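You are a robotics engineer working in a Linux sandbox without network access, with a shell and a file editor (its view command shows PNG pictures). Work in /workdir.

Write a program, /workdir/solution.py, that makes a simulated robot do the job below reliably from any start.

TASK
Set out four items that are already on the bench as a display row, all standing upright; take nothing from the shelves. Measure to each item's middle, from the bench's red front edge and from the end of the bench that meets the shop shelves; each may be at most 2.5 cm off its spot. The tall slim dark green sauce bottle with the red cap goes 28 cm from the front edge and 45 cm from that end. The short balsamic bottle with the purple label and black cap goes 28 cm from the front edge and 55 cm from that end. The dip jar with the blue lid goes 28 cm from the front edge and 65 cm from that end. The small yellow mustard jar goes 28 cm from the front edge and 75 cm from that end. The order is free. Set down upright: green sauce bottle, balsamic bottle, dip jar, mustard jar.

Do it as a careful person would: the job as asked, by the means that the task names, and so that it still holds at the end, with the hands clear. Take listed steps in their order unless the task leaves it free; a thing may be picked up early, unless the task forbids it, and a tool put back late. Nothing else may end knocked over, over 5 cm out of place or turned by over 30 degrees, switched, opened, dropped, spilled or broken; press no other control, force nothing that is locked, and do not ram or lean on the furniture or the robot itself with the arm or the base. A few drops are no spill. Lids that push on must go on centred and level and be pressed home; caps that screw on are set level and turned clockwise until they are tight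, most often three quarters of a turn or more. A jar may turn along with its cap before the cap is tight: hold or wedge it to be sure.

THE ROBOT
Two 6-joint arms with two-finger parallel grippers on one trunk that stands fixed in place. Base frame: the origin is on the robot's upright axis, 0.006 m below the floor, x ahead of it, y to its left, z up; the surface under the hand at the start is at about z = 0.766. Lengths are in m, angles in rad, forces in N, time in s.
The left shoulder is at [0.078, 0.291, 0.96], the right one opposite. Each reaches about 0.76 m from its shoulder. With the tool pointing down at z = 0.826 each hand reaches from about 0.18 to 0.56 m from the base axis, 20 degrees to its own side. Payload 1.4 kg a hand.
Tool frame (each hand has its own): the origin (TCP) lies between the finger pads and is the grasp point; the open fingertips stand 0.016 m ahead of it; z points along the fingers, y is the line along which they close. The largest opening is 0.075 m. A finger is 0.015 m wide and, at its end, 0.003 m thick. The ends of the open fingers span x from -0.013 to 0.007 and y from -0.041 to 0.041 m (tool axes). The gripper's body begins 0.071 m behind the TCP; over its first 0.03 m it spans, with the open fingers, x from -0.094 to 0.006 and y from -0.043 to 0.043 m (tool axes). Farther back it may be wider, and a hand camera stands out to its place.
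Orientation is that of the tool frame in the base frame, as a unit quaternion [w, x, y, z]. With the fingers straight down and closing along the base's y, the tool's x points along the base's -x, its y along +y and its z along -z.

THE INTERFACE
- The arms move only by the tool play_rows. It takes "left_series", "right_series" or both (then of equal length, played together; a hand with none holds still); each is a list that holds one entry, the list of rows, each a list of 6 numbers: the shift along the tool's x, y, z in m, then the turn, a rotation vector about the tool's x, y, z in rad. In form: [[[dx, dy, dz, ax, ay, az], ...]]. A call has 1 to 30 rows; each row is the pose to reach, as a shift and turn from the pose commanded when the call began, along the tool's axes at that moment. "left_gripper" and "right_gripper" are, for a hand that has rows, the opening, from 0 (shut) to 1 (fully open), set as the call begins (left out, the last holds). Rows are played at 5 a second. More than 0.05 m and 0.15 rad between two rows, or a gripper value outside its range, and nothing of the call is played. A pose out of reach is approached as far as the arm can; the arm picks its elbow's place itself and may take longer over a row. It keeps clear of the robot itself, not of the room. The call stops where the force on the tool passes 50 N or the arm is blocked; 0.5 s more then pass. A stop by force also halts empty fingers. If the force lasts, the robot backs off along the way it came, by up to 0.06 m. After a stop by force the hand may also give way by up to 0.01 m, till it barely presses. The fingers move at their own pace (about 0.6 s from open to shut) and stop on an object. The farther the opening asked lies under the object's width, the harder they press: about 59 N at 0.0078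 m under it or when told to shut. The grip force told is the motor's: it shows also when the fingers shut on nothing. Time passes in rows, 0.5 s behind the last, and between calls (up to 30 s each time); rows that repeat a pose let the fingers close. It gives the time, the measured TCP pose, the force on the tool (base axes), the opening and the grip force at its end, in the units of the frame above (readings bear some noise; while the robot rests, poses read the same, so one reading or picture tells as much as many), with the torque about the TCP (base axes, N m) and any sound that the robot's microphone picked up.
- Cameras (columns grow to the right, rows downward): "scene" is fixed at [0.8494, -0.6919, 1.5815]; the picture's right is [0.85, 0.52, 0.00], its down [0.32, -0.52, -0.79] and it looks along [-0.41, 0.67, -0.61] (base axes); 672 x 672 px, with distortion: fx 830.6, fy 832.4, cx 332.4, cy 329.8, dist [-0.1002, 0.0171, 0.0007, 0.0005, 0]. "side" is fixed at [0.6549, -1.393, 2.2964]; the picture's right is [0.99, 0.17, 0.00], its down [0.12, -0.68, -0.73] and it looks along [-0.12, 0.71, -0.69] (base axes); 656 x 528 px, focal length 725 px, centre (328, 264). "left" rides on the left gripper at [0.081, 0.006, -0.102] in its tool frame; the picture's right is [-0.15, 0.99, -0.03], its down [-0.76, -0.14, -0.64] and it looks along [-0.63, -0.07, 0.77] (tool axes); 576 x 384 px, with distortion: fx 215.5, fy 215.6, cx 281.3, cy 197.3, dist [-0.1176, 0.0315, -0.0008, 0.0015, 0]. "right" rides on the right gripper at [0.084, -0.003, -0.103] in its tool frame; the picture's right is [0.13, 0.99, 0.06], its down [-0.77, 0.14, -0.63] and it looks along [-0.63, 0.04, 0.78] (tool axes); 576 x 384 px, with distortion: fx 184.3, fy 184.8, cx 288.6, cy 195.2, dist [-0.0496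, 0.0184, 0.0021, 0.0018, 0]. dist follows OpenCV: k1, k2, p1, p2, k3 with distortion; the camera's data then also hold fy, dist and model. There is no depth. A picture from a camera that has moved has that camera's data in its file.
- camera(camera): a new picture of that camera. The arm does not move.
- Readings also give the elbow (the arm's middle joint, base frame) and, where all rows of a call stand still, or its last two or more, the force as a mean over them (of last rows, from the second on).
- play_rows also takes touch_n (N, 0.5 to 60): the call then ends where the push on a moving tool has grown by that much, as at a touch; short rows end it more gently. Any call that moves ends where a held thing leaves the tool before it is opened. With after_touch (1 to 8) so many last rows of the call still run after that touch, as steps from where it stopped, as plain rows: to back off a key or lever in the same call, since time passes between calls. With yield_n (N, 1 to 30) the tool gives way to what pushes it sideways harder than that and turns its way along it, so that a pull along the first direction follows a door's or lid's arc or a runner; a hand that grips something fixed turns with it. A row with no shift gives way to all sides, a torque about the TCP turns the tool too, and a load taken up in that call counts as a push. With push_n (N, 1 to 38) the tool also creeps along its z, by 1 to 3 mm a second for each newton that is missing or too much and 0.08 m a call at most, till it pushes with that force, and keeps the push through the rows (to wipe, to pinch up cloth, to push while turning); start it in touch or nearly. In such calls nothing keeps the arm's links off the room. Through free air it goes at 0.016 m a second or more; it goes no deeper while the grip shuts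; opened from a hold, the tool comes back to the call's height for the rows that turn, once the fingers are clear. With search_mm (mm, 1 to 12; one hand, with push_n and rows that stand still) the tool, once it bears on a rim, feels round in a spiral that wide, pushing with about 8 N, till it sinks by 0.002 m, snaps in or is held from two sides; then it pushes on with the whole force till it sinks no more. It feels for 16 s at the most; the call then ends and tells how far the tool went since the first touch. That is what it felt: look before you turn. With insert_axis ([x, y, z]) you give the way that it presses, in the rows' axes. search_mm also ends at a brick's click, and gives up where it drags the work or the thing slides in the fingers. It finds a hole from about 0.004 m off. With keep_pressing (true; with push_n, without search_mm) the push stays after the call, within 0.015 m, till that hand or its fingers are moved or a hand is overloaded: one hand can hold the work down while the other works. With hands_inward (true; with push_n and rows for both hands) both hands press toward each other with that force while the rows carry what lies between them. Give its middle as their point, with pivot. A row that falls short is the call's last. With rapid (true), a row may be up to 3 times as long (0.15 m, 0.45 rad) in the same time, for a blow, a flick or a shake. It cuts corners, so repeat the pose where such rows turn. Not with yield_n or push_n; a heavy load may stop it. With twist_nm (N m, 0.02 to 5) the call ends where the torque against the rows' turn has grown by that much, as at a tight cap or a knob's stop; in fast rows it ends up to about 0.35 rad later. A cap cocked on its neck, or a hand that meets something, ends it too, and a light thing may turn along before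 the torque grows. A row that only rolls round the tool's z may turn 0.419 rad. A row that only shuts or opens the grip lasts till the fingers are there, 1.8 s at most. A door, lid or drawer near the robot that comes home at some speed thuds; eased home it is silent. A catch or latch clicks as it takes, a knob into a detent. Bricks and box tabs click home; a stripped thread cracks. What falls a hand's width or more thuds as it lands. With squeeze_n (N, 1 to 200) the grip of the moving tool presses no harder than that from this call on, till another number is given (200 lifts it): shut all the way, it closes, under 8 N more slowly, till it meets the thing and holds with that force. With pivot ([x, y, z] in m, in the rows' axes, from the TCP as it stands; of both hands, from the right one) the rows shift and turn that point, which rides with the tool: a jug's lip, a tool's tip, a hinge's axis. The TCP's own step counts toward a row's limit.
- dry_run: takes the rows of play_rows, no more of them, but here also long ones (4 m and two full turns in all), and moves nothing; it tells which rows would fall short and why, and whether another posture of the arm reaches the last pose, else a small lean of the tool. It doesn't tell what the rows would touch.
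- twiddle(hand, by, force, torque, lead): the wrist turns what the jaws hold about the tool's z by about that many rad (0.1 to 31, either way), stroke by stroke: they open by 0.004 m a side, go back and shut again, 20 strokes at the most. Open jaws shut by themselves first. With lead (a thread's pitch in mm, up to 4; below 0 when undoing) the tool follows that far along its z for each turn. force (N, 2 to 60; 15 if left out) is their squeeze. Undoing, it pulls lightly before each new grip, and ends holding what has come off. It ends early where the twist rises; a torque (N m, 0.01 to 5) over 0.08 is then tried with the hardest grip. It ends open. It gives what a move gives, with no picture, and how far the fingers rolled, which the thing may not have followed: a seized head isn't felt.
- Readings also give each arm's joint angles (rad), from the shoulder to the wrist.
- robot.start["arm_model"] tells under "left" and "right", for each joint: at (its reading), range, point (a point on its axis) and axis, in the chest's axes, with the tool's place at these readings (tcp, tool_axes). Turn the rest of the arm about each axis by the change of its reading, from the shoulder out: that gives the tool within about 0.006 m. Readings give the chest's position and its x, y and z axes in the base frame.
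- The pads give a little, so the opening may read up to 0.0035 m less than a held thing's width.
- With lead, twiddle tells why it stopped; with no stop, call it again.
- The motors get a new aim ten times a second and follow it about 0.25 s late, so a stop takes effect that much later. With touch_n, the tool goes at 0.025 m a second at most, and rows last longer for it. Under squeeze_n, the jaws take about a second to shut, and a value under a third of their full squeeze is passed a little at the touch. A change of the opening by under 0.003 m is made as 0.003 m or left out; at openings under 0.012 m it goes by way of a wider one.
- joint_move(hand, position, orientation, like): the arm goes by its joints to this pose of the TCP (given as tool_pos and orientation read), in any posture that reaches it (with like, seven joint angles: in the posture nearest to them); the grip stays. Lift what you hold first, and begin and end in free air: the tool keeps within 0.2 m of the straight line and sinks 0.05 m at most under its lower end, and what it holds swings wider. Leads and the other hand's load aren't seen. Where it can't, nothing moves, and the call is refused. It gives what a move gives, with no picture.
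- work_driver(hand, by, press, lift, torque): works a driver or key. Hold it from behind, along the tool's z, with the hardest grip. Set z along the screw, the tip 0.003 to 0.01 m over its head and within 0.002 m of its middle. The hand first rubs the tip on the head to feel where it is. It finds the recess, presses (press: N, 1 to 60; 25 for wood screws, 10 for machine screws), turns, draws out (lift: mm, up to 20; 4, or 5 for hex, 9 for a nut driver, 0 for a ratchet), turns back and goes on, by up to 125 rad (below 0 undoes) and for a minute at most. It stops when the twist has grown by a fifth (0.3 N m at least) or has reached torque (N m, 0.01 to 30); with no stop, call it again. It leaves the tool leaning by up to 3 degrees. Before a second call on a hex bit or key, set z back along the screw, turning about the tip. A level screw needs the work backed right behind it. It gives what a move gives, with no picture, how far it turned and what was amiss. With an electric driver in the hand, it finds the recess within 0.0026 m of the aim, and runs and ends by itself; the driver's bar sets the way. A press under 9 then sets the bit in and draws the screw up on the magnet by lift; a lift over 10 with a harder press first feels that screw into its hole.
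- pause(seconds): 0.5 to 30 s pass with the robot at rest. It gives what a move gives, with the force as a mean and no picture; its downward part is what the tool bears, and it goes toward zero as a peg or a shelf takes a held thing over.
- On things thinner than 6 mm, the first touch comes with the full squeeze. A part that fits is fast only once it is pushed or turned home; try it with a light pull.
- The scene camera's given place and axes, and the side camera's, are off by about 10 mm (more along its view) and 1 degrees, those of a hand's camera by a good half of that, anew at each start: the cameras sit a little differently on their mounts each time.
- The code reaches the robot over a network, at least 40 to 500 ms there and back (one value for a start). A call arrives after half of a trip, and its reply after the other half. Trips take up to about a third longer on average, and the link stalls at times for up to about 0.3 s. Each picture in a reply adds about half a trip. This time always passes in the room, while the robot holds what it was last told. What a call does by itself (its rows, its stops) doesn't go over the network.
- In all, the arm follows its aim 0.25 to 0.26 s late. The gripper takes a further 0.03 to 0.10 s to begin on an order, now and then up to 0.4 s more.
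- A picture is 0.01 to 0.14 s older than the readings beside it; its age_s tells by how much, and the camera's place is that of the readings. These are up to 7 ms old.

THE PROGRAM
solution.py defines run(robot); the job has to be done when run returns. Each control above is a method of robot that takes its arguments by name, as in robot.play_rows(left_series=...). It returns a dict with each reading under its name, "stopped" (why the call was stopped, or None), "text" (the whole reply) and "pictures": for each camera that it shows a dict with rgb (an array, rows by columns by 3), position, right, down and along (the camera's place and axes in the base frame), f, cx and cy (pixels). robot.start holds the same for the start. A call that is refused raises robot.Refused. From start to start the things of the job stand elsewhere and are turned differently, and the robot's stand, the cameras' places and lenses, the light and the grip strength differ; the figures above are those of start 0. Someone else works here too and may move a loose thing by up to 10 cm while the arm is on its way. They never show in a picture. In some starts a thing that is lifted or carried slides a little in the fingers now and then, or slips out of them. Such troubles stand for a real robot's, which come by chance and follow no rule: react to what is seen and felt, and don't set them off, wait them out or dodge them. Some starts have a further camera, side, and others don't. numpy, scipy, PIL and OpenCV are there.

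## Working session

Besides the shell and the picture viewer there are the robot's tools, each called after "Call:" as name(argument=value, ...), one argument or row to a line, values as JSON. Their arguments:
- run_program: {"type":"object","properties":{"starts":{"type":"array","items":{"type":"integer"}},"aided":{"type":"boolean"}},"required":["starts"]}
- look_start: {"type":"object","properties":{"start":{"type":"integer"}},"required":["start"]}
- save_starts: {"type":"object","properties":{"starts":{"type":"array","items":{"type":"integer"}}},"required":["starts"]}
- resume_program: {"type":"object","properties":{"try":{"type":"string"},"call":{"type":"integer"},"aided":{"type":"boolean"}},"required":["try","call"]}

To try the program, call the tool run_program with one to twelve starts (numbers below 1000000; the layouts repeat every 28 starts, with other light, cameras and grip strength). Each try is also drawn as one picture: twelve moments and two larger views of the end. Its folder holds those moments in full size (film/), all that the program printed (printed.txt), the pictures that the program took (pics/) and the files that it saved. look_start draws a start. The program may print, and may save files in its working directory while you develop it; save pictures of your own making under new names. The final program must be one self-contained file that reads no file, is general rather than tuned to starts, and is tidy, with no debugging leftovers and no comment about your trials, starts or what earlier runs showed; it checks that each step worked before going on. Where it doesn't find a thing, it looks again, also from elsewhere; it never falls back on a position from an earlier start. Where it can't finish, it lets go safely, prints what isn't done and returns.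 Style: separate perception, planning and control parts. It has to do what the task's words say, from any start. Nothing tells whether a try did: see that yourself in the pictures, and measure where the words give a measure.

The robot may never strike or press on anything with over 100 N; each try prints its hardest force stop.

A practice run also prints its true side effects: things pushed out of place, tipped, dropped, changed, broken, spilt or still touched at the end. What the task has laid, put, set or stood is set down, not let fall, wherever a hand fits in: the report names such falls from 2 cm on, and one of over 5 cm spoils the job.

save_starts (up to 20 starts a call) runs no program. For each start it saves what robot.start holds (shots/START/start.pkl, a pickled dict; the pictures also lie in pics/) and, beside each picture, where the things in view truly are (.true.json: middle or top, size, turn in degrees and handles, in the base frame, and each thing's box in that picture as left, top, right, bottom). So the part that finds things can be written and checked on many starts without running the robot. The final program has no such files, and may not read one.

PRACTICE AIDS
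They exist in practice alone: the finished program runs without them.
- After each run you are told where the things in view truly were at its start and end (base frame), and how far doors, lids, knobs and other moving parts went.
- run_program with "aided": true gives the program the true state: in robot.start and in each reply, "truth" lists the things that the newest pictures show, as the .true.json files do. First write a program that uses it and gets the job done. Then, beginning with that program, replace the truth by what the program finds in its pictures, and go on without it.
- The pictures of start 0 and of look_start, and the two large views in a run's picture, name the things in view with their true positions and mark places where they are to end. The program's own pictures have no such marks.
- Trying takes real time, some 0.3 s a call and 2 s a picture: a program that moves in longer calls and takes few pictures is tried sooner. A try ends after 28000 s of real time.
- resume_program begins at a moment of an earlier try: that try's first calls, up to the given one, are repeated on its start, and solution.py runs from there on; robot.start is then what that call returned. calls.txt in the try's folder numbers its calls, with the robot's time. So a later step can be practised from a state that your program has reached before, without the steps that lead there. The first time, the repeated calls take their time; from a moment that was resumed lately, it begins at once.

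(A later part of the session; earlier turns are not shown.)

```bash
cd /workdir && cat src/b_perception.py
```

```text
# ============================================================================
# Perception
# ============================================================================

def ramp(values, zero_at, one_at):
    return np.clip((values - zero_at) / (one_at - zero_at), 0, 1)


def colour_maps(balanced):
    """How well each pixel of a picture, scaled so that the bench is 1, fits each colour."""
    r, g, b = np.moveaxis(np.log(balanced + 0.03), -1, 0)
    rg, bg, light = r - g, b - g, balanced.mean(-1)
    tint = np.hypot(rg, bg)
    return {
        "red": ramp(np.minimum(rg, rg - bg), 0.55, 0.9),
        "reddish": ramp(np.minimum(rg, rg - bg), 0.08, 0.4),
        "blue": ramp(np.minimum(bg, bg - rg), 0.6, 1.0),
        "yellow": ramp(bg, -0.1, -0.25) * ramp(rg, 0.28, 0.18) * ramp(rg, -0.12, -0.04) * ramp(bg, -1.3, -1.0),
        "purple": ramp(bg, 0.12, 0.25) * ramp(bg, 0.95, 0.75) * ramp(rg, 0.0, 0.08) * ramp(bg - rg, 0.0, 0.08),
        "peach": ramp(rg, 0.04, 0.15) * ramp(rg, 0.95, 0.75) * ramp(bg, 0.04, -0.04),
        "dark": ramp(light, 0.55, 0.35) * ramp(tint, 0.4, 0.25),
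        "pale": ramp(light, 0.22, 0.4) * ramp(tint, 0.25, 0.12),
        "bench": ramp(light, 0.5, 0.7) * ramp(tint, 0.14, 0.07),
    }


class View:
    """One picture and its camera. `shift` corrects the camera's given pose: a turn about
    `pivot` and a move, expected to be as large as `spread`."""

    def __init__(self, picture, pivot=None, mount_error=0.0):
        self.rgb = picture["rgb"].astype(np.float32)
        self.size = np.array(self.rgb.shape[1::-1])
        self.focal = np.array([picture["f"], picture.get("fy", picture["f"])])
        self.centre = np.array([picture["cx"], picture["cy"]])
        self.lens = np.array(picture.get("dist", np.zeros(5)), float)
        axes = np.transpose([picture["right"], picture["down"], picture["along"]])
        self.given = pose(turn(turn_vector(axes)), picture["position"] + mount_error)
        self.pivot = self.given[:3, 3] if pivot is None else pivot
        self.spread = np.repeat([0.015, 0.01] if pivot is None else [0.05, 0.005], 3)
        self.shift = np.zeros(6)
        self.robot_depth = np.full(self.rgb.shape[:2], 100, np.float32)
        self.colours, self.tones = {}, None
        squares = np.linspace(0, 2.4, 100) ** 2
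        bent = np.sqrt(squares) * np.polyval([*self.lens[[4, 1, 0]], 1], squares)
        self.widest = squares[np.argmax(np.append(np.diff(bent), -1) < 0)]

    def camera(self, shift=None):
        shift = self.shift if shift is None else shift
        rotation = cv2.Rodrigues(shift[:3])[0]
        return (rotation @ self.given[:3, :3],
                self.pivot + rotation @ (self.given[:3, 3] - self.pivot) + shift[3:])

    def fix(self, shift):
        """Takes a known correction as final."""
        self.given, self.spread = pose(*self.camera(shift)), np.full(6, 1e-6)

    def as_read(self, true_pose):
        """Where a pose lies in the uncorrected frame of this view's readings."""
        return self.given @ np.linalg.inv(pose(*self.camera())) @ true_pose

    @property
    def eye(self):
        return self.camera()[1]

    def project(self, points, shift=None):
        """Pixels of points; far outside the picture for those that the lens can't see."""
        axes, eye = self.camera(shift)
        local = (points - eye) @ axes
        depth = np.maximum(local[..., 2], 1e-4)
        x, y = local[..., 0] / depth, local[..., 1] / depth
        square = x * x + y * y
        k1, k2, p1, p2, k3 = self.lens
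        radial = 1 + square * (k1 + square * (k2 + square * k3))
        bent = np.stack([x * radial + 2 * p1 * x * y + p2 * (square + 2 * x * x),
                         y * radial + 2 * p2 * x * y + p1 * (square + 2 * y * y)], -1)
        return np.where((square < self.widest)[..., None], bent * self.focal + self.centre, -1e4)

    def lookup(self, points):
        """Array indices of points, and whether each is in the picture and not behind the robot."""
        pixels = np.rint(self.project(points)).astype(int)
        kept = np.clip(pixels, 3, self.size - 4)
        index = (kept[..., 1], kept[..., 0])
        return index, (pixels == kept).all(-1) & (length(points - self.eye) < self.robot_depth[index])

    def colour_at(self, colour, points):
        index, seen = self.lookup(points)
        return self.colours[colour][index] * seen, seen

    def cover(self, parts):
        """Notes what the convex parts of the robot hide."""
        for part in sorted(parts, key=lambda points: -length(points.mean(0) - self.eye)):
            pixels = self.project(part)
            pixels = pixels[pixels[:, 0] > -1e4]
            if len(pixels) > 2:
                hull = cv2.convexHull(np.rint(pixels).astype(np.int32))
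                cv2.fillConvexPoly(self.robot_depth, hull, float(length(part.mean(0) - self.eye)))
        self.robot_depth = cv2.erode(self.robot_depth, np.ones((7, 7), np.uint8))

    def balance(self, bench_points):
        """Takes the bench's top as white and sorts the pixels by colour."""
        smooth = cv2.GaussianBlur(self.rgb, (0, 0), 1.0)
        index, seen = self.lookup(bench_points)
        samples = smooth[index][seen] if seen.sum() > 20 else smooth.reshape(-1, 3)
        light = samples.sum(1)
        white = np.maximum(np.median(samples[light >= np.percentile(light, 60)], 0), 1)
        self.colours = colour_maps(smooth / white)
        self.tones = np.sqrt(cv2.GaussianBlur(self.rgb, (0, 0), 0.7) / white)

    def tones_at(self, pixels):
        return np.stack([map_coordinates(self.tones[..., k], [pixels[..., 1], pixels[..., 0]],
                                         order=1, mode="nearest") for k in range(3)], -1)

    def trace(self, points, tangents):
        """Pixels of an outline, with the directions along and across it."""
        pixels = self.project(points)
        along = unit(self.project(points + 1e-4 * tangents) - pixels)
        return pixels, along, along[..., ::-1] * [1, -1]

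    def edge_strength(self, points, tangents):
        """How clearly the picture has an edge along each point of an outline, 0 to 1."""
        pixels, _, across = self.trace(points, tangents)
        step = length(self.tones_at(pixels + 1.2 * across) - self.tones_at(pixels - 1.2 * across))
        return step / (step + 0.12)

    def edges_near(self, points, tangents, reach):
        """Seeks the picture's edge across each point of an outline, within `reach` pixels.
        Gives which points have one, its pixel, and the direction across it."""
        pixels, along, across = self.trace(points, tangents)
        steps = around(reach + 1, 0.5)
        spots = (pixels[:, None, None] + steps[:, None, None] * across[:, None, None]
                 + around(1, 1)[:, None] * along[:, None, None])
        tones = self.tones_at(spots).mean(2)
        slope = length(tones[:, 2:] - tones[:, :-2])
        before, middle, after = slope[:, :-2], slope[:, 1:-1], slope[:, 2:]
        peaks = middle * (middle >= before) * (middle > after)
        best = (np.arange(len(points)), np.argmax(peaks / (1 + (steps[2:-2] / reach) ** 2), 1))
        curve = np.minimum(before[best] - 2 * middle[best] + after[best], -1e-9)
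        offset = steps[2:-2][best[1]] + 0.25 * (before[best] - after[best]) / curve
        found = (peaks[best] > 0.018) & self.lookup(points)[1]
        return found, (pixels + offset[:, None] * across)[found], across[found]


def hidden_by(item, foot, points, eye, margin):
    """Whether the sight line to each point passes through an item grown by `margin`."""
    ray = unit(eye - points)
    nearest = np.sum((foot - points)[..., :2] * ray[..., :2], -1) / (1.001 - ray[..., 2] ** 2)
    lower = np.minimum(nearest, (foot[2] + item.height - 0.003 - points[..., 2]) / np.maximum(ray[..., 2], 1e-3))
    hidden = np.zeros(points.shape[:-1], bool)
    for run in (nearest, lower):
        hidden |= (run > 0.004) & (item.distance(points + run[..., None] * ray - foot) < margin)
    return hidden


def outline(item, eye):
    """Points of an item's outline as seen from `eye` (both from its foot), and their tangents."""
    profile = np.array(item.profile)
    distance, facing = np.hypot(*eye[:2]), np.arctan2(eye[1], eye[0])
    rise, flare = np.diff(profile, axis=0).T
    limit = (profile[:-1, 1] + flare / rise * (eye[2] - profile[:-1, 0])) / distance
    points, tangents = [], []
    for k in np.flatnonzero((np.abs(limit) < 1) & (rise > 0.005)):
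        count = int(rise[k] / 0.005) + 1
        shares = (np.arange(count)[:, None] + 0.5) / count
        for side in level(facing + np.array([1, -1]) * np.arccos(limit[k])):
            run = side * flare[k] + UP * rise[k]
            points.append(side * profile[k, 1] + UP * profile[k, 0] + shares * run)
            tangents.append(np.tile(unit(run), (count, 1)))
    limit = np.concatenate([[2], limit, [-2 if eye[2] > item.height else 2]])
    for k in (0, len(profile) - 2, len(profile) - 1):
        angles = np.arange(0, 2 * np.pi, 0.005 / profile[k, 1])
        angles = facing + angles[(np.cos(angles) > limit[k]) != (np.cos(angles) > limit[k + 1])]
        points.append(level(angles) * profile[k, 1] + UP * profile[k, 0])
        tangents.append(level(angles + np.pi / 2))
    points, tangents = np.concatenate(points), np.concatenate(tangents)
    sight = points[:, None] + unit(eye - points)[:, None] * np.arange(0.004, 0.12, 0.004)[:, None]
    free = item.distance(sight).min(1) > -0.0005
    return points[free], tangents[free]


def likeness(view, item, feet, others):
    """For each place of the foot: how well the picture shows the item's coloured bands there
    and not beside them (0 to 1), and the share of the item that is in sight."""
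    toward = unit((view.eye - feet) * [1, 1, 0])
    frames = pose(np.stack([toward, np.cross(UP, toward), np.broadcast_to(UP, toward.shape)], -1), feet)

    def share(colour, local):
        points = carry_points(frames, local)
        fit, seen = view.colour_at(colour, points)
        for other, foot in others.items():
            seen = seen & ~hidden_by(other, foot, points, view.eye, 0.002)
        return (fit * seen).sum(1) / np.maximum(seen.sum(1), 1), seen.mean(1)

    logs, sights = [], []
    for low, high, colour in item.bands:
        heights, angles = grid(np.linspace(low, high, 6)[1:-1], np.radians([-55, -25, 0, 25, 55])).T
        on = level(angles) * item.radius_at(heights)[:, None] + UP * heights[:, None]
        heights, angles = grid(np.linspace(low, high, 4), np.radians([-90, 90])).T
        beside = level(angles) * (item.radius_at(heights)[:, None] + 0.007) + UP * heights[:, None]
        if high == item.height:
            rim = item.radius_at(high)
            if view.eye[2] > feet[0, 2] + high + 0.03:
                on = np.vstack([on, level(np.arange(12) * np.pi / 6) * 0.7 * rim + UP * high])
            beside = np.vstack([beside, level(np.radians([120, 150, 180, 210, 240])) * (rim + 0.005)
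                                + UP * (high + 0.006)])
        inside, sight = share(colour, on)
        contrast = inside if colour == "pale" else inside * (1 - 0.8 * share(colour, beside)[0])
        logs.append(np.log(contrast + 0.02))
        sights.append(sight)
    weights = ramp(np.array(sights), 0.1, 0.5)
    unknown = np.log(0.2)
    return np.exp(np.mean(weights * logs + (1 - weights) * unknown, 0)), np.mean(sights, 0)


def visible_outline(view, item, foot, others):
    """The part of an item's outline, from its foot, that the other items leave in sight."""
    points, tangents = outline(item, view.eye - foot)
    free = np.ones(len(points), bool)
    for other, place in others.items():
        free &= ~hidden_by(other, place, foot + points, view.eye, 0.004)
    return points[free], tangents[free]


def find_item(view, item, feet, others):
    """The best of the given places for an item's foot, drawn to the picture's edges, and its likeness."""
    best = feet[np.argmax(likeness(view, item, feet, others)[0])]
    toward = unit((view.eye - best) * [1, 1, 0])
    points, tangents = visible_outline(view, item, best, others)
    if len(points) < 10:
        return best, 0.0
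    feet = best + grid(around(0.036, 0.002), around(0.009, 0.0015)) @ [toward, np.cross(UP, toward)]
    scores, _ = likeness(view, item, feet, others)
    points = feet[:, None] + points
    edges = np.where(view.lookup(points)[1], view.edge_strength(points, tangents), 0.4).mean(1)
    best = np.argmax(scores * edges ** 3)
    return feet[best], scores[best]


def find_edge(view, middle, heading, half, reach, swing, beyond):
    """Seeks a straight border of the bench's top within `reach` of `middle` and `swing` of the
    inward `heading`. `beyond` names its colour, if it has one. Gives points on it, or None."""
    width = 2.5 * length(middle - view.eye) / view.focal[0]
    offsets, headings = grid(around(reach, 0.003), heading + around(swing, 0.012)).T
    inward = level(headings)[:, None]
    points = (middle + offsets[:, None, None] * inward
              + np.linspace(-half, half, 40)[:, None] * level(headings + np.pi / 2)[:, None])
    inner = np.minimum(view.colour_at("bench", points + 1.5 * width * inward)[0],
                       view.colour_at("bench", points + 0.025 * inward)[0])
    if beyond:
        support = inner * view.colour_at(beyond, points - 0.6 * width * inward)[0]
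    else:
        index, seen = view.lookup(points - width * inward)
        drop = length(view.tones[view.lookup(points + width * inward)[0]] - view.tones[index])
        support = inner * seen * ramp(drop, 0.05, 0.2) * view.colour_at("bench", points + 0.08 * inward)[0]
    best = np.argmax(support.sum(1))
    good = support[best] > 0.4
    return points[best][good] if good.sum() >= 10 else None


def finger_outline():
    """Points on the outline of the open fingers' ends as their camera sees it (tool frame),
    and for each the direction out of the finger."""
    gap = FULL_OPENING / 2
    z = np.linspace(-0.015, 0.014, 12)
    inner = np.stack([np.interp(z, [-0.018, 0, 0.015], [-0.0295, -0.0175, -0.004]), np.full_like(z, gap), z], -1)
    z = np.linspace(-0.045, 0.014, 18)
    outer = np.stack([np.full_like(z, 0.006), np.interp(z, [-0.048, -0.012, 0.015], [0.061, 0.045, 0.04]), z], -1)
    points = np.vstack([inner, outer, [[0.005, 0.039, 0.017]] * 5])
    outward = np.array([[-0.8, 0, 0.6]] * len(inner) + [[0, 0.95, 0.3]] * len(outer) + [[0.6, 0, 0.8]] * 5)
    outward[:len(inner)] += [0, -0.7, 0]
    return np.vstack([points, points * [1, -1, 1]]), np.vstack([outward, outward * [1, -1, 1]])


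def find_mount_error(views, tools):
    """How far a hand's camera sits from its given place (tool axes), from where the open fingers show."""
    points, outward = finger_outline()
    best = np.zeros(3)
    for reach, step in ((0.016, 0.002), (0.003, 0.0005)):
        errors = best + grid(*[around(reach, step)] * 3)
        contrasts = []
        for view, tool in zip(views, tools):
            outside, inside = [
                view.tones_at(view.project(carry_points(tool, points + side * outward - errors[:, None]))).mean(-1)
                for side in (0.0008 + step / 2, -0.0008 - step / 2)]
            contrasts.append(outside - inside)
        best = errors[np.argmax(np.mean(contrasts, (0, 2)))]
    return best


@dataclass
class Sighting:
    """Edge points in a view that belong to an item, or to the bench if `item` is None."""
    view: View
    item: Item
    points: np.ndarray   # from the item's foot, or the bench's two measures
    pixels: np.ndarray
    across: np.ndarray


def sight_item(view, item, foot, others, reach):
    points, tangents = visible_outline(view, item, foot, others)
    found, pixels, across = view.edges_near(foot + points, tangents, reach)
    return [Sighting(view, item, points[found], pixels, across)] if found.sum() >= 12 else []


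def sight_border(view, bench, side, points, reach):
    """The border of the white top near the given points; side 0 is the front, 1 the end."""
    inward = level(bench.heading - side * np.pi / 2)
    points = points[view.colour_at("bench", points + 0.025 * inward)[0] > 0.4]
    points = points[view.lookup(points)[1] & view.lookup(points - 0.01 * inward)[1]]
    if len(points) < 6:
        return []
    pixels, _, across = view.trace(points, unit(points[-1] - points[0]))
    across *= np.sign(np.sum(across * (view.project(points - 0.002 * inward) - pixels), -1))[:, None]
    steps = around(reach + 3, 0.25)
    green = view.tones_at(pixels[:, None] + steps[:, None] * across[:, None])[..., 1] ** 2
    white, darkest = green[:, :6].mean(1), green.min(1)
    offset = steps[np.argmax(green < (white + darkest)[:, None] / 2, 1)] - 0.125
    found = (darkest < 0.75 * white) & (np.abs(offset) <= reach)
    measures = bench.measures(points) * [side, 1 - side]
    pixels = pixels + offset[:, None] * across
    return [Sighting(view, None, measures[found], pixels[found], across[found])] if found.sum() >= 6 else []


def adjust(sightings, bench, feet, views, items, with_bench, tolerances):
    """Fits the given views' shifts, the given items' feet and, if asked, the bench to the sightings.
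    `items` maps each item to its expected foot and the spread of that; `tolerances` are the
    misfits in pixels beyond which an edge point counts less, one for each round."""
    size = itertools.count(4)
    slots = {key: [next(size) for _ in range(2 if key in items else 6)] for key in [*items, *views]}
    state = np.concatenate([bench.corner, [bench.heading], *[feet[item][:2] for item in items],
                            *[view.shift for view in views]])
    expected = np.concatenate([state[:4], *[foot[:2] for foot, _ in items.values()], np.zeros(6 * len(views))])
    spread = np.concatenate([[0.3, 0.3, 0.05, 0.5] if with_bench else [1e-7] * 4,
                             *[[s, s] for _, s in items.values()], *[view.spread for view in views]])

    def misfit(seen, x):
        if seen.item is None:
            points = Bench(x[:3], x[3]).point(*seen.points.T)
        elif seen.item in items:
            points = seen.points + [*x[slots[seen.item]], x[2]]
        else:
            points = seen.points + feet[seen.item]
        pixels = seen.view.project(points, x[slots[seen.view]] if seen.view in slots else None)
        return np.sum((pixels - seen.pixels) * seen.across, -1)

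    for tolerance in tolerances:
        normal, pull = np.diag(spread ** -2.0), (expected - state) / spread ** 2
        for seen in sightings:
            columns = [0, 1, 2, 3] + slots.get(seen.item, []) + slots.get(seen.view, [])
            off = misfit(seen, state)
            slopes = np.array([misfit(seen, state + 1e-6 * nudge) - off
                               for nudge in np.eye(len(state))[columns]]) / 1e-6
            weights = (np.abs(off) < 200) * min(2, 40 / len(off)) / (1 + (off / tolerance) ** 2)
            normal[np.ix_(columns, columns)] += slopes * weights @ slopes.T
            pull[columns] -= slopes * weights @ off
        state = state + np.linalg.solve(normal, pull)
    if with_bench:
        bench.corner, bench.heading = state[:3], state[3]
    for item in items:
        feet[item] = np.append(state[slots[item]], state[2])
    for view in views:
        view.shift = state[slots[view]]
    return [misfit(seen, state) for seen in sightings]


def without(feet, item):
    return {other: foot for other, foot in feet.items() if other is not item}


def agreed_place(finds, tolerance):
    """Of (view, foot, likeness), those that agree with the best supported one."""
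    finds = [find for find in finds if find[2] > 0.45]
    groups = [[b for b in finds if length(a[1] - b[1]) < tolerance] for a in finds]
    best = max(groups, key=lambda group: sum(score ** 3 for _, _, score in group), default=[])
    return best if sum(score ** 3 for _, _, score in best) > 0.17 else []


def find_bench(views):
    """A rough bench from the views' own findings of its red front edge and its end at the
    shelves, which is on the robot's left; and these findings as (view, side, points)."""
    borders = []
    for view in views:
        front = find_edge(view, np.array([0.25, 0.1, ROUGH_BENCH_HEIGHT]), 0, 0.45, 0.15, 0.3, "reddish")
        if front is None:
            continue
        borders.append((view, 0, front))
        run = unit(front[-1] - front[0])
        heading = np.arctan2(-run[0], run[1])
        middle = front[0] + run * (0.65 - front[0, 1]) / run[1] + 0.18 * level(heading)
        end = find_edge(view, middle, heading - np.pi / 2, 0.17, 0.25, 0.12, None)
        if end is not None:
            borders.append((view, 1, end))
    fronts, ends = [[points for _, side, points in borders if side == k] for k in (0, 1)]
    if not ends:
        return None, []
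    heading = np.median([np.arctan2(p[0, 0] - p[-1, 0], p[-1, 1] - p[0, 1]) for p in fronts])
    bench = Bench(ROUGH_BENCH_HEIGHT * UP, heading)
    bench.corner = bench.point(np.median(bench.measures(np.vstack(fronts))[:, 0]),
                               np.median(bench.measures(np.vstack(ends))[:, 1]))
    return bench, [(view, side, points) for view, side, points in borders
                   if abs(np.median(bench.measures(points)[:, side])) < 0.12]


def search_area(bench):
    """Places on the bench's top where an item is looked for."""
    return bench.point(*grid(np.arange(0.0, 0.45, 0.01), np.arange(0.15, 1.1, 0.01)).T)


def survey(views, known_bench=None):
    """Finds the items, and the bench unless it is known, and corrects the views' poses.
    Gives the bench (None if not found) and the feet of the items seen standing."""
    rough, borders = find_bench(views)
    bench = known_bench or rough
    if bench is None:
        return None, {}
    sightings = [seen for view, side, points in borders for seen in sight_border(view, bench, side, points, 5)]
    feet = {}
    for item in ITEMS:
        finds = agreed_place([(view, *find_item(view, item, search_area(bench), {})) for view in views], 0.1)
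        if finds:
            feet[item] = np.median([foot for _, foot, _ in finds], 0)
            sightings += [seen for view, foot, _ in finds for seen in sight_item(view, item, foot, {}, 3)]
    loose = {item: (foot, 0.1) for item, foot in feet.items()}
    adjust(sightings, bench, feet, views, loose, bench is rough, (30, 15, 8, 4, 2, 1, 1))
    for reach in (4, 2.5):
        sightings = []
        for view in views:
            sightings += sight_border(view, bench, 0, bench.point(0, np.arange(0.01, 1.2, 0.012)), reach)
            sightings += sight_border(view, bench, 1, bench.point(np.arange(0.015, 0.4, 0.006), 0), reach)
            for item, foot in feet.items():
                if likeness(view, item, foot[None], without(feet, item))[0][0] > 0.35:
                    sightings += sight_item(view, item, foot, without(feet, item), reach)
        survey.last = sightings, adjust(sightings, bench, feet, views, loose, bench is rough, (1.5, 1, 0.7, 0.7))
    return bench, feet


def look_closely(view, item, bench, feet):
    """An item's pose (foot and upright axis) in the frame of the hand's readings, from that
    hand's camera; None if it doesn't stand near its known place."""
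    others = without(feet, item)
    foot, score = find_item(view, item, feet[item] + grid(around(0.04, 0.004), around(0.04, 0.004), [0]), others)
    trace("close", item.name, "score", score, "off", foot - feet[item])
    if score < 0.4:
        return None
    found = {item: foot}
    for reach in (6, 4, 2.5):
        sightings = sight_item(view, item, found[item], others, reach)
        if not sightings:
            return None
        off = adjust(sightings, bench, found, [view], {item: (feet[item], 0.01)}, False, (reach / 2, reach / 3, 1))
    trace("   fit", np.mean(np.abs(off[0]) < 1.2), len(off[0]), np.degrees(view.shift[:3]), view.shift[3:], found[item] - feet[item])
    return view.as_read(pose(np.eye(3), found[item]))


def anything_moved(views, bench, feet):
    """Whether a corrected view clearly shows an item away from its known place."""
    for view, (item, foot) in itertools.product(views, feet.items()):
        others = without(feet, item)
        place, score = find_item(view, item, search_area(bench), others)
        if length(place - foot) > 0.02 and score > max(0.5, likeness(view, item, foot[None], others)[0][0] + 0.15):
            return True
    return False
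```

```bash
cd /workdir && cat src/c_planning.py
```

```text
# ============================================================================
# Planning
# ============================================================================

LEANS = np.radians([25, 35, 45, 55, 65, 72])
SWIVELS = np.radians(around(60, 10))
FINGER_DEPTH = 0.048      # how far an item may reach in behind the TCP
STAND_OFF = 0.1           # from where the hand goes in, and to where it draws back
LIFTS = (0.016, 0.05, 0.12, 0.22)
LEAST_CLEARANCE = 0.004
AMPLE_CLEARANCE = 0.04
IMPOSSIBLE = 1000.0
DECK_FRONT, DECK_BELOW_SHOULDER = 0.168, 0.09

# Per hand: x, y, height over the bench, heading and lean in degrees. The hands rest at the first.
LOOKOUTS = (
    {"left": (0.27, 0.45, 0.27, -5, 8), "right": (0.27, -0.36, 0.27, 20, 10)},
    {"left": (0.29, 0.2, 0.28, 0, 8), "right": (0.29, -0.12, 0.28, 10, 8)},
    {"left": (0.34, 0.36, 0.29, -40, 22), "right": (0.34, -0.26, 0.29, 45, 22)},
    {"left": (0.33, 0.5, 0.28, 15, 10), "right": (0.3, 0.0, 0.28, 25, 15)},
)


def lookout_pose(lookout, hand, bench_height):
    x, y, height, heading, lean = lookout[hand]
    return tool_pose([x, y, bench_height + height], *np.radians([heading, lean]))


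def densify(poses, step, angle):
    """The way through the poses in short steps, without the first pose."""
    steps = []
    for start, end in zip(poses[:-1], poses[1:]):
        move, rotation = end[:3, 3] - start[:3, 3], turn_vector(end[:3, :3] @ start[:3, :3].T)
        count = int(max(length(move) / step, length(rotation) / angle)) + 1
        shares = np.arange(1, count + 1)[:, None] / count
        steps.append(pose(turn(shares * rotation) @ start[:3, :3], start[:3, 3] + shares * move))
    return np.concatenate(steps)


def risk(clearance, slack):
    """The cost of passing things this closely with this little left to the joints' limits."""
    cost = (np.maximum(AMPLE_CLEARANCE - clearance, 0) / 0.01) ** 2 + (np.maximum(0.25 - slack, 0) / 0.12) ** 2
    return np.where((clearance < LEAST_CLEARANCE) | (slack < 0.03), IMPOSSIBLE, cost)


@dataclass(frozen=True)
class Grip:
    item: Item
    hand: str
    lean: float
    height: float
    cost: float

    def tool(self, foot, heading, back=0.0):
        """The tool's pose on the item standing at `foot`, or that far back on its way in."""
        way_in = tool_pose(foot, heading, min(self.lean, np.radians(40)))[..., :3, 2]
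        return tool_pose(foot + self.height * UP - np.asarray(back)[..., None] * way_in, heading, self.lean)


def grips(item):
    """All grips that leave room for the item's top under the gripper's body."""
    for hand, lean, (rank, (low, high)) in itertools.product(HANDS, LEANS, enumerate(item.grip_zones)):
        room = (FINGER_DEPTH - item.radius_at(item.height) * np.sin(lean)) / np.cos(lean)
        height = max(low, item.height - room)
        if height <= high:
            yield Grip(item, hand, lean, height, 8 * rank + 2 * (lean - np.radians(35)) ** 2)


@dataclass
class Transfer:
    """One item's move: the heading at the pick, and the places and headings it is carried through."""
    grip: Grip
    feet: np.ndarray
    headings: np.ndarray
    lift: float


class Planner:
    def __init__(self, models, cameras, bench):
        self.models, self.bench = models, bench
        self.shapes = {hand: np.vstack(hand_shape(FULL_OPENING, cameras[hand])) for hand in HANDS}
        self.rests = {hand: lookout_pose(LOOKOUTS[0], hand, bench.corner[2]) for hand in HANDS}
        self.known = {}

    def room_to_item(self, hand, tools, item, foot):
        joints = self.models[hand].posture(tools)[0]
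        points = carry_points(tools, self.shapes[hand])
        return np.minimum(item.distance(points - foot).min(-1),
                          item.distance(joints - foot).min(-1) - ArmModel.LINK_RADIUS)

    def room_to_fixtures(self, hand, tools):
        """Clearance to the bench, the robot's deck and shoulder and the resting hand; and the joints' slack."""
        model = self.models[hand]
        points = carry_points(tools, self.shapes[hand])
        deck = np.maximum(points[..., 0] - DECK_FRONT, points[..., 2] - model.base[2] + DECK_BELOW_SHOULDER)
        shoulder = length((points - model.base)[..., :2]) - 0.06
        resting = self.rests[HANDS[hand == "left"]][:2, 3]
        room = [points[..., 2] - self.bench.corner[2] + 0.005, deck, shoulder, length(points[..., :2] - resting) - 0.17]
        return np.min(room, (0, -1)), model.posture(tools)[1]

    def room(self, hand, tools, feet):
        room, slack = self.room_to_fixtures(hand, tools)
        for item, foot in feet.items():
            room = np.minimum(room, self.room_to_item(hand, tools, item, foot))
        return room, slack

    def stances(self, grip, foot, others):
        """The headings from which the hand may go to an item at `foot`, and their costs."""
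        headings = self.models[grip.hand].heading_to(foot) + SWIVELS
        tools = grip.tool(foot, headings[:, None], np.linspace(0, STAND_OFF, 5))
        known = self.known.setdefault((grip, *foot), {})
        if not known:
            known[None] = [values.min(1) for values in self.room_to_fixtures(grip.hand, tools)]
        room, slack = known[None]
        usable = risk(room, slack) < IMPOSSIBLE
        room = room.copy()
        for item, place in others.items() if usable.any() else ():
            if (item, *place) not in known:
                known[(item, *place)] = self.room_to_item(grip.hand, tools[usable], item, place).min(1)
            room[usable] = np.minimum(room[usable], known[(item, *place)])
        return headings, risk(room, slack) + 2 * SWIVELS ** 2

    def ranked_grips(self, item, target, feet):
        """(cost, grip) for moving an item to the target, the cheapest first."""
        others = without(feet, item)
        if any(length(target - foot) < item.radius + other.radius + 0.015 for other, foot in others.items()):
            return []
        costs = [(grip.cost + sum(self.stances(grip, foot, others)[1].min() for foot in (feet[item], target)), grip)
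                 for grip in grips(item)]
        return sorted([pair for pair in costs if pair[0] < IMPOSSIBLE], key=lambda pair: pair[0])

    def move_cost(self, item, target, feet):
        ranked = self.ranked_grips(item, target, feet)
        return ranked[0][0] if ranked else IMPOSSIBLE

    def cost_beginning_with(self, item, pending, feet):
        """The cost of the best order of the pending items that begins with this one."""
        target = self.bench.spot(item)
        rest, after = [other for other in pending if other is not item], {**feet, item: target}
        return self.move_cost(item, target, feet) + min(
            [self.cost_beginning_with(other, rest, after) for other in rest], default=0.0)

    def carry(self, grip, target, feet, lift):
        """The best way to carry an item at this height, by one point between; gives (cost, transfer)."""
        item, others = grip.item, without(feet, grip.item)
        ends = []
        for foot in (feet[item], target):
            headings, costs = self.stances(grip, foot, others)
            ends.append((headings[np.argmin(costs)], costs.min()))
        (first, first_cost), (last, last_cost) = ends
        detours = grid(around(0.12, 0.04), around(0.12, 0.04), [0], around(0.6, 0.3))
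        start, end = np.append(feet[item], first), np.append(target, last)
        between = (start + end) / 2 + detours
        limits = np.max([self.bench.measures(feet[item]), (0.29, 0.85)], 0)
        between = between[(self.bench.measures(between[:, :3]) <= limits).all(1)]
        shares = np.linspace(0, 1, 9)[1:, None]
        ways = np.concatenate([start + shares * (between[:, None] - start),
                               between[:, None] + shares * (end - between[:, None])], 1)
        room, slack = self.room(grip.hand, grip.tool(ways[..., :3] + lift * UP, ways[..., 3]), others)
        for other, foot in others.items():
            gap = length(ways[..., :2] - foot[:2]) - item.radius - other.radius
            room = np.minimum(room, np.maximum(gap + LEAST_CLEARANCE, lift - other.height))
        risks = risk(room, slack)
        scale = [1, 1, 1, 0.1]
        costs = risks.max(1) + 2 * risks.mean(1) + 8 * sum(length((between - at) * scale) for at in (start, end))
        way = np.array([start, between[np.argmin(costs)], end])
        return costs.min() + first_cost + last_cost + grip.cost, Transfer(grip, way[:, :3], way[:, 3], lift)

    def transfer(self, item, target, feet, lift):
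        options = [self.carry(grip, target, feet, lift) for _, grip in self.ranked_grips(item, target, feet)[:3]]
        cost, best = min(options, key=lambda pair: pair[0], default=(IMPOSSIBLE, None))
        trace("plan", item.name, lift, cost, best and (best.grip.hand, np.degrees(best.grip.lean), best.grip.height, np.degrees(best.headings), self.bench.measures(best.feet).ravel()))
        return best if cost < IMPOSSIBLE else None

    def moves_aside(self, pending, feet):
        """(item, free place) such that some item can go to its spot afterward, the cheapest first."""
        options = []
        for item in pending:
            for place in self.bench.point(*grid([0.11, 0.18], np.arange(0.36, 0.9, 0.07)).T):
                cost = self.move_cost(item, place, feet)
                if cost < IMPOSSIBLE:
                    cost += min(self.move_cost(other, self.bench.spot(other), {**feet, item: place})
                                for other in pending)
                if cost < IMPOSSIBLE:
                    options.append((cost, item, place))
        return [option[1:] for option in sorted(options, key=lambda option: option[0])[:4]]

    def moves_to_spots(self, pending, feet):
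        order = sorted(pending, key=lambda item: self.cost_beginning_with(item, pending, feet))
        return [(item, self.bench.spot(item)) for item in order]

    def next_transfer(self, pending, feet):
        """The next move, carried as low as can be; an item is set aside only if none can go to its spot."""
        self.known = {}
        for list_moves in (self.moves_to_spots, self.moves_aside):
            for lift, (item, target) in itertools.product(LIFTS, list_moves(pending, feet)):
                transfer = self.transfer(item, target, feet, lift)
                if transfer:
                    return transfer
        return None

    def way_to_rest(self, hand, tool, feet):
        """Poses that lead an empty hand from among the items up and to its rest."""
        lowest = carry_points(tool, self.shapes[hand])[:, 2].min()
        rise = max(self.bench.corner[2] + max(item.height for item in ITEMS) + 0.035 - lowest, 0.0)
        inward = -level(self.models[hand].heading_to(tool[:3, 3]))
        options = []
        for back, aside in itertools.product((0.0, 0.04, 0.08, -0.04), (0.0, 0.05, -0.05)):
            above = pose(tool[:3, :3], tool[:3, 3] + rise * UP + back * inward + aside * np.cross(UP, inward))
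            way = [tool, above, self.rests[hand]]
            room, slack = self.room(hand, densify(way, 0.02, 0.15), feet)
            options.append((risk(room, slack).mean() + abs(back) + abs(aside), way))
        trace("way", min(o[0] for o in options))
        return min(options, key=lambda option: option[0])[1]
```

```bash
cd /workdir && cat src/d_control.py src/z_debug.py
```

```text
# ============================================================================
# Control
# ============================================================================

SQUEEZE = 40.0
GOOD_ENOUGH = 0.013       # an item this close to its spot is left alone
ALLOWED = 0.025
MOST_MOVES = 16


class Setback(Exception):
    """A step didn't work out; the hand has to withdraw and the bench be looked at anew."""


class Arms:
    """Moves the hands and keeps their newest readings."""

    def __init__(self, robot):
        self.robot, self.readings = robot, robot.start
        self.models = {hand: ArmModel(robot.start, hand) for hand in HANDS}

    def tool(self, hand):
        w, x, y, z = self.readings[f"{hand}_orientation"]
        return pose(Rotation.from_quat([x, y, z, w]).as_matrix(), self.readings[f"{hand}_tool_pos"])

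    def opening(self, hand):
        return self.readings[f"{hand}_gripper_width"]

    def play(self, rows, **options):
        """Plays each hand's rows; gives why the call was stopped, or None."""
        series = {f"{hand}_series": [np.asarray(values).tolist()] for hand, values in rows.items()}
        self.readings = self.robot.play_rows(**series, **options)
        return self.readings["stopped"]

    def follow(self, ways, step=0.035, **options):
        """Leads each hand through its poses; gives why that was stopped, or None. Rows count
        from the measured pose, so that the joints' present sag is made up for."""
        steps = {hand: densify([self.tool(hand), *way], step, min(0.12, 5 * step)) for hand, way in ways.items()}
        count = max(map(len, steps.values())) + 1
        for first in range(0, count, 30):
            rows = {}
            for hand, poses in steps.items():
                origin = poses[min(first, len(poses)) - 1] if first else self.tool(hand)
                chosen = np.minimum(np.arange(first, min(first + 30, count)), len(poses) - 1)
                moves = np.linalg.inv(origin) @ poses[chosen]
                rows[hand] = np.hstack([moves[:, :3, 3], turn_vector(moves[:, :3, :3])])
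            stopped = self.play(rows, **options)
            if stopped:
                return stopped
        if any(length(self.tool(hand)[:3, 3] - way[-1][:3, 3]) > 0.03 for hand, way in ways.items()):
            return "fell short"
        return None

    def move(self, hand, way, step=0.035, **options):
        stopped = self.follow({hand: way}, step, **options)
        trace("   moved", hand, "left over", (way[-1] - self.tool(hand))[:3, 3] * 1000, np.degrees(turn_vector(way[-1][:3, :3] @ self.tool(hand)[:3, :3].T)))
        if stopped:
            raise Setback(f"the {hand} hand was stopped: {stopped}")

    def settle(self, hand, target, tolerance):
        """Takes out what the soft joints left of the way to the target; the tolerance is in tool axes."""
        for _ in range(3):
            if (np.abs((target - self.tool(hand))[:3, 3] @ target[:3, :3]) < tolerance).all():
                return
            self.move(hand, [target])

    def set_fingers(self, hand, opening, seconds):
        self.play({hand: np.zeros((round(5 * seconds), 6))}, squeeze_n=SQUEEZE,
                  **{f"{hand}_gripper": float(np.clip(opening / FULL_OPENING, 0, 1))})


class Cameras:
    """Takes pictures and turns them into views, with all corrections known so far."""

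    def __init__(self, robot, arms):
        self.robot, self.arms = robot, arms
        pictures = robot.start["pictures"]
        self.fixed = [name for name in pictures if name not in HANDS]
        self.places = {hand: (pictures[hand]["position"] - arms.tool(hand)[:3, 3]) @ arms.tool(hand)[:3, :3]
                       for hand in HANDS}
        self.mount_errors = {hand: np.zeros(3) for hand in HANDS}
        self.shifts = {}

    def shoot(self, names):
        """For each camera: its name, its picture and the hands' poses and openings."""
        hands = {hand: (self.arms.tool(hand), self.arms.opening(hand)) for hand in HANDS}
        return [(name, self.robot.camera(camera=name)["pictures"][name], hands) for name in names]

    def develop(self, name, picture, hands):
        if name in HANDS:
            tool = hands[name][0]
            view = View(picture, tool[:3, 3], tool[:3, :3] @ self.mount_errors[name])
        else:
            view = View(picture)
            if name in self.shifts:
                view.fix(self.shifts[name])
        ball = ArmModel.LINK_RADIUS * unit(grid(*[[-1, 0, 1]] * 3))
        parts = []
        for hand, (tool, opening) in hands.items():
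            shape = hand_shape(opening, self.places[hand])
            parts += [carry_points(tool, part) for part in (shape[:-2] if hand == name else shape)]
            if hand != name:
                joints = self.arms.models[hand].posture(tool)[0]
                parts += [np.vstack([a + ball, b + ball]) for a, b in zip(joints, joints[1:])]
        view.cover(parts)
        view.balance(grid(np.arange(0.3, 0.66, 0.015), np.arange(-0.3, 0.55, 0.015), [ROUGH_BENCH_HEIGHT]))
        return view

    def views(self, names):
        return [self.develop(*shot) for shot in self.shoot(names)]

    def calibrate(self, shots):
        """Corrects the cameras from shots with open fingers; gives the bench, or None."""
        for hand in HANDS:
            own = [shot for shot in shots if shot[0] == hand]
            self.mount_errors[hand] += find_mount_error([self.develop(*shot) for shot in own],
                                                        [hands[hand][0] for _, _, hands in own])
        views = [self.develop(*shot) for shot in shots]
        bench, feet = survey(views)
        if bench is not None:
            self.shifts = {shot[0]: view.shift for shot, view in zip(shots, views) if shot[0] in self.fixed}
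        return bench, feet


class Job:
    def __init__(self, robot):
        self.arms = Arms(robot)
        self.cameras = Cameras(robot, self.arms)
        self.bench, self.planner, self.feet = None, None, {}

    def go_to_lookout(self, lookout):
        height = ROUGH_BENCH_HEIGHT if self.bench is None else self.bench.corner[2]
        ways = {}
        for hand in HANDS:
            tool, target = self.arms.tool(hand), lookout_pose(lookout, hand, height)
            if length((target - tool)[:3, 3]) > 0.015:
                raised = pose(tool[:3, :3] @ turn([0, -0.1, 0]), np.append(tool[:2, 3], target[2, 3]))
                ways[hand] = [raised, target] if tool[2, 3] < target[2, 3] - 0.03 else [target]
        if ways:
            self.arms.follow(ways, **{f"{hand}_gripper": 1.0 for hand in ways})

    def find_bench(self):
        """Looks from at least two places until the bench is found and the cameras are corrected."""
        shots = []
        for count, lookout in enumerate((LOOKOUTS[1], LOOKOUTS[0], *LOOKOUTS[2:])):
            self.go_to_lookout(lookout)
            shots += self.cameras.shoot([*HANDS, *self.cameras.fixed] if count == 1 else HANDS)
            if count:
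                self.bench, self.feet = self.cameras.calibrate(shots)
            if self.bench is not None:
                self.planner = Planner(self.arms.models, self.cameras.places, self.bench)
                break
        self.go_to_lookout(LOOKOUTS[0])

    def find_items(self):
        """Looks from one place after another until all items are seen standing."""
        views = []
        for lookout in LOOKOUTS:
            self.go_to_lookout(lookout)
            views += self.cameras.views([*HANDS, *self.cameras.fixed])
            self.feet = survey(views, self.bench)[1]
            if len(self.feet) == len(ITEMS):
                break
        self.go_to_lookout(LOOKOUTS[0])

    def misses(self):
        return {item: length((foot - self.bench.spot(item))[:2]) for item, foot in self.feet.items()}

    def aim(self, grip):
        """The item's pose as the hand has to be told it, from that hand's camera."""
        seen = look_closely(self.cameras.views([grip.hand])[0], grip.item, self.bench, self.feet)
        if seen is None or length(carry_points(seen, grip.height * UP[None])[0, :2] - self.feet[grip.item][:2]) > 0.03:
            raise Setback(f"the {grip.item.name} is not where it was")
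        return seen

    def check_nothing_moved(self):
        if anything_moved(self.cameras.views(self.cameras.fixed), self.bench, self.feet):
            raise Setback("something was moved")

    def holds(self, grip):
        return abs(self.arms.opening(grip.hand) - 2 * grip.item.radius_at(grip.height)) < 0.008

    def pick(self, transfer):
        """Goes to the item in stages, looking before each, and grips it."""
        grip, heading, arms = transfer.grip, transfer.headings[0], self.arms
        hand, origin = grip.hand, np.zeros(3)
        near, above, _ = self.planner.way_to_rest(hand, grip.tool(transfer.feet[0], heading, STAND_OFF), self.feet)
        arms.move(hand, [above])
        self.check_nothing_moved()
        arms.move(hand, [near], 0.025)
        self.check_nothing_moved()
        seen = self.aim(grip)
        self.way_out = [near]
        arms.move(hand, [seen @ grip.tool(origin, heading, 0.05)], 0.015)
        seen = self.aim(grip)
        arms.settle(hand, seen @ grip.tool(origin, heading, 0.047), (0.008, 0.002, 0.01))
        target = seen @ grip.tool(origin, heading)
        self.way_out = [arms.tool(hand), near]
        arms.move(hand, [target], 0.01)
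        arms.settle(hand, target, (0.004, 0.0025, 0.004))
        arms.set_fingers(hand, 0.0, 1.2)
        if not self.holds(grip):
            raise Setback(f"the fingers missed the {grip.item.name}")
        return seen

    def place(self, transfer, seen):
        grip, arms = transfer.grip, self.arms
        hand = grip.hand
        start = arms.tool(hand)
        way = [pose(turn((heading - transfer.headings[0]) * UP) @ start[:3, :3], np.append(foot[:2], start[2, 3] + transfer.lift))
               for foot, heading in zip([start[:3, 3], *transfer.feet[1:]], transfer.headings)]
        self.way_out = None
        arms.move(hand, way[:1], 0.008)
        arms.settle(hand, way[0], 0.004)
        self.cameras.shoot([hand])
        arms.move(hand, way[1:2], 0.015)
        arms.move(hand, way[2:], 0.015)
        arms.settle(hand, way[2], 0.003)
        self.cameras.shoot([hand, *self.cameras.fixed])
        down = pose(way[2][:3, :3], way[2][:3, 3] - (transfer.lift + 0.015) * UP)
        arms.follow({hand: [down]}, 0.003, touch_n=4)
        trace("   down", (arms.tool(hand) - start)[2, 3])

    def withdraw(self, grip):
        arms, hand = self.arms, grip.hand
        if arms.opening(hand) < FULL_OPENING - 0.003:
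            arms.set_fingers(hand, arms.opening(hand) + 0.006, 0.6)
            arms.set_fingers(hand, FULL_OPENING, 0.6)
        way = self.way_out
        if way is None:
            tool = arms.tool(hand)
            way = [tool @ np.linalg.inv(grip.tool(np.zeros(3), 0.0)) @ grip.tool(np.zeros(3), 0.0, STAND_OFF)]
            self.feet[grip.item] = np.append(tool[:2, 3], self.bench.corner[2])
        if way:
            arms.follow({hand: way}, 0.012)
        arms.follow({hand: self.planner.way_to_rest(hand, arms.tool(hand), self.feet)[1:]})

    def work(self):
        self.find_bench()
        if self.bench is None:
            return
        if len(self.feet) < len(ITEMS):
            self.find_items()
        for _ in range(MOST_MOVES):
            trace("state", self.bench, self.feet)
            pending = [item for item, miss in self.misses().items() if miss > GOOD_ENOUGH]
            transfer = self.planner.next_transfer(pending, self.feet)
            if transfer is None:
                return
            self.way_out = []
            try:
                self.place(transfer, self.pick(transfer))
            except Setback as setback:
                print(f"Looking again, since {setback}.")
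            self.withdraw(transfer.grip)
            self.find_items()


def run(robot):
    job = Job(robot)
    job.work()
    print({item.name: round(miss, 4) for item, miss in job.misses().items()})


# ---- development only ----
import pickle
np.set_printoptions(precision=3, suppress=True, linewidth=220)
NAMES = ['green chilli sauce bottle', 'balsamic bottle', 'burger dip jar', 'mustard jar']
CAPS = ['green chilli sauce cap', 'balsamic cap', 'burger dip lid', 'mustard lid']
_LINES = []
QUIET = [False]
NO_SIDE = False


def trace(*a):
    if a[0] == 'state':
        a = ('state', a[1].corner, round(np.degrees(a[1].heading), 2), *[f[:2] for f in a[2].values()], 'bench', *[a[1].measures(f) for f in a[2].values()])
    line = ' '.join('%.3f' % x if isinstance(x, (float, np.floating)) else str(x) for x in a)
    _LINES.append(line)
    if not QUIET[0]: print(line)


class _Spy:
    def __init__(self, robot):
        self.r, self.start, self.Refused = robot, robot.start, robot.Refused
        if NO_SIDE:
            self.start = dict(self.start, pictures={k: v for k, v in self.start['pictures'].items() if k != 'side'})
        self.log = [('start', {}, self.start)]
        self.last = {}

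    def __getattr__(self, name):
        def call(**kw):
            r = getattr(self.r, name)(**kw)
            keep = dict(r, pictures={c: {k: v for k, v in p.items() if k != 'rgb'} for c, p in r.get('pictures', {}).items()})
            for c, p in r.get('pictures', {}).items():
                keep['pictures'][c]['jpg'] = cv2.imencode('.jpg', p['rgb'], [cv2.IMWRITE_JPEG_QUALITY, 96, cv2.IMWRITE_JPEG_SAMPLING_FACTOR, cv2.IMWRITE_JPEG_SAMPLING_FACTOR_444])[1]
            self.log.append((name, kw, keep))
            n = len(self.log) - 1
            if name == 'camera':
                trace('#%d' % n, 'camera', kw['camera'])
            else:
                hs = [h for h in HANDS if h + '_series' in kw] or HANDS
                extra = [l for l in r['text'].split('\n') if not l.startswith(('t:', 'left_', 'right_', 'chest', 'left joints', 'right joints'))]
                trace('#%d' % n, 't', r['t'], {k: round(v, 2) for k, v in kw.items() if isinstance(v, (int, float))}, *[x for h in hs for x in (h, len(kw.get(h + '_series', [[]])[0]), r[h + '_tool_pos'], 'F', r.get(h + '_mean force', r[h + '_force']), 'w', str(r[h + '_gripper_width']), str(r[h + '_finger_force']))], 'STOP ' + str(r['stopped']) if r['stopped'] else '', *extra)
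            T = {t['name']: t for t in r.get('truth', [])}
            for a, c in zip(NAMES, CAPS):
                if a in T and (T[a]['centre'], T[a]['tilt']) != self.last.get(a):
                    self.last[a] = (T[a]['centre'], T[a]['tilt'])
                    trace('      TRUE', a, T[a]['centre'], 'tilt', T[a]['tilt'], 'foot', T[a]['foot_top_z'][0], 'cap', T.get(c, {}).get('centre'))
            return r
        return call


_run = run


def run(robot):
    import builtins
    QUIET[0] = True
    spy = _Spy(robot)
    def tee(*a):
        _LINES.append('PRINT ' + ' '.join(map(str, a))); builtins.print(*a)
    globals()['print'] = tee
    try:
        _run(spy)
    finally:
        pickle.dump(spy.log, open('log.pkl', 'wb'))
        open('trace.txt', 'w').write('\n'.join(_LINES) + '\n')
```

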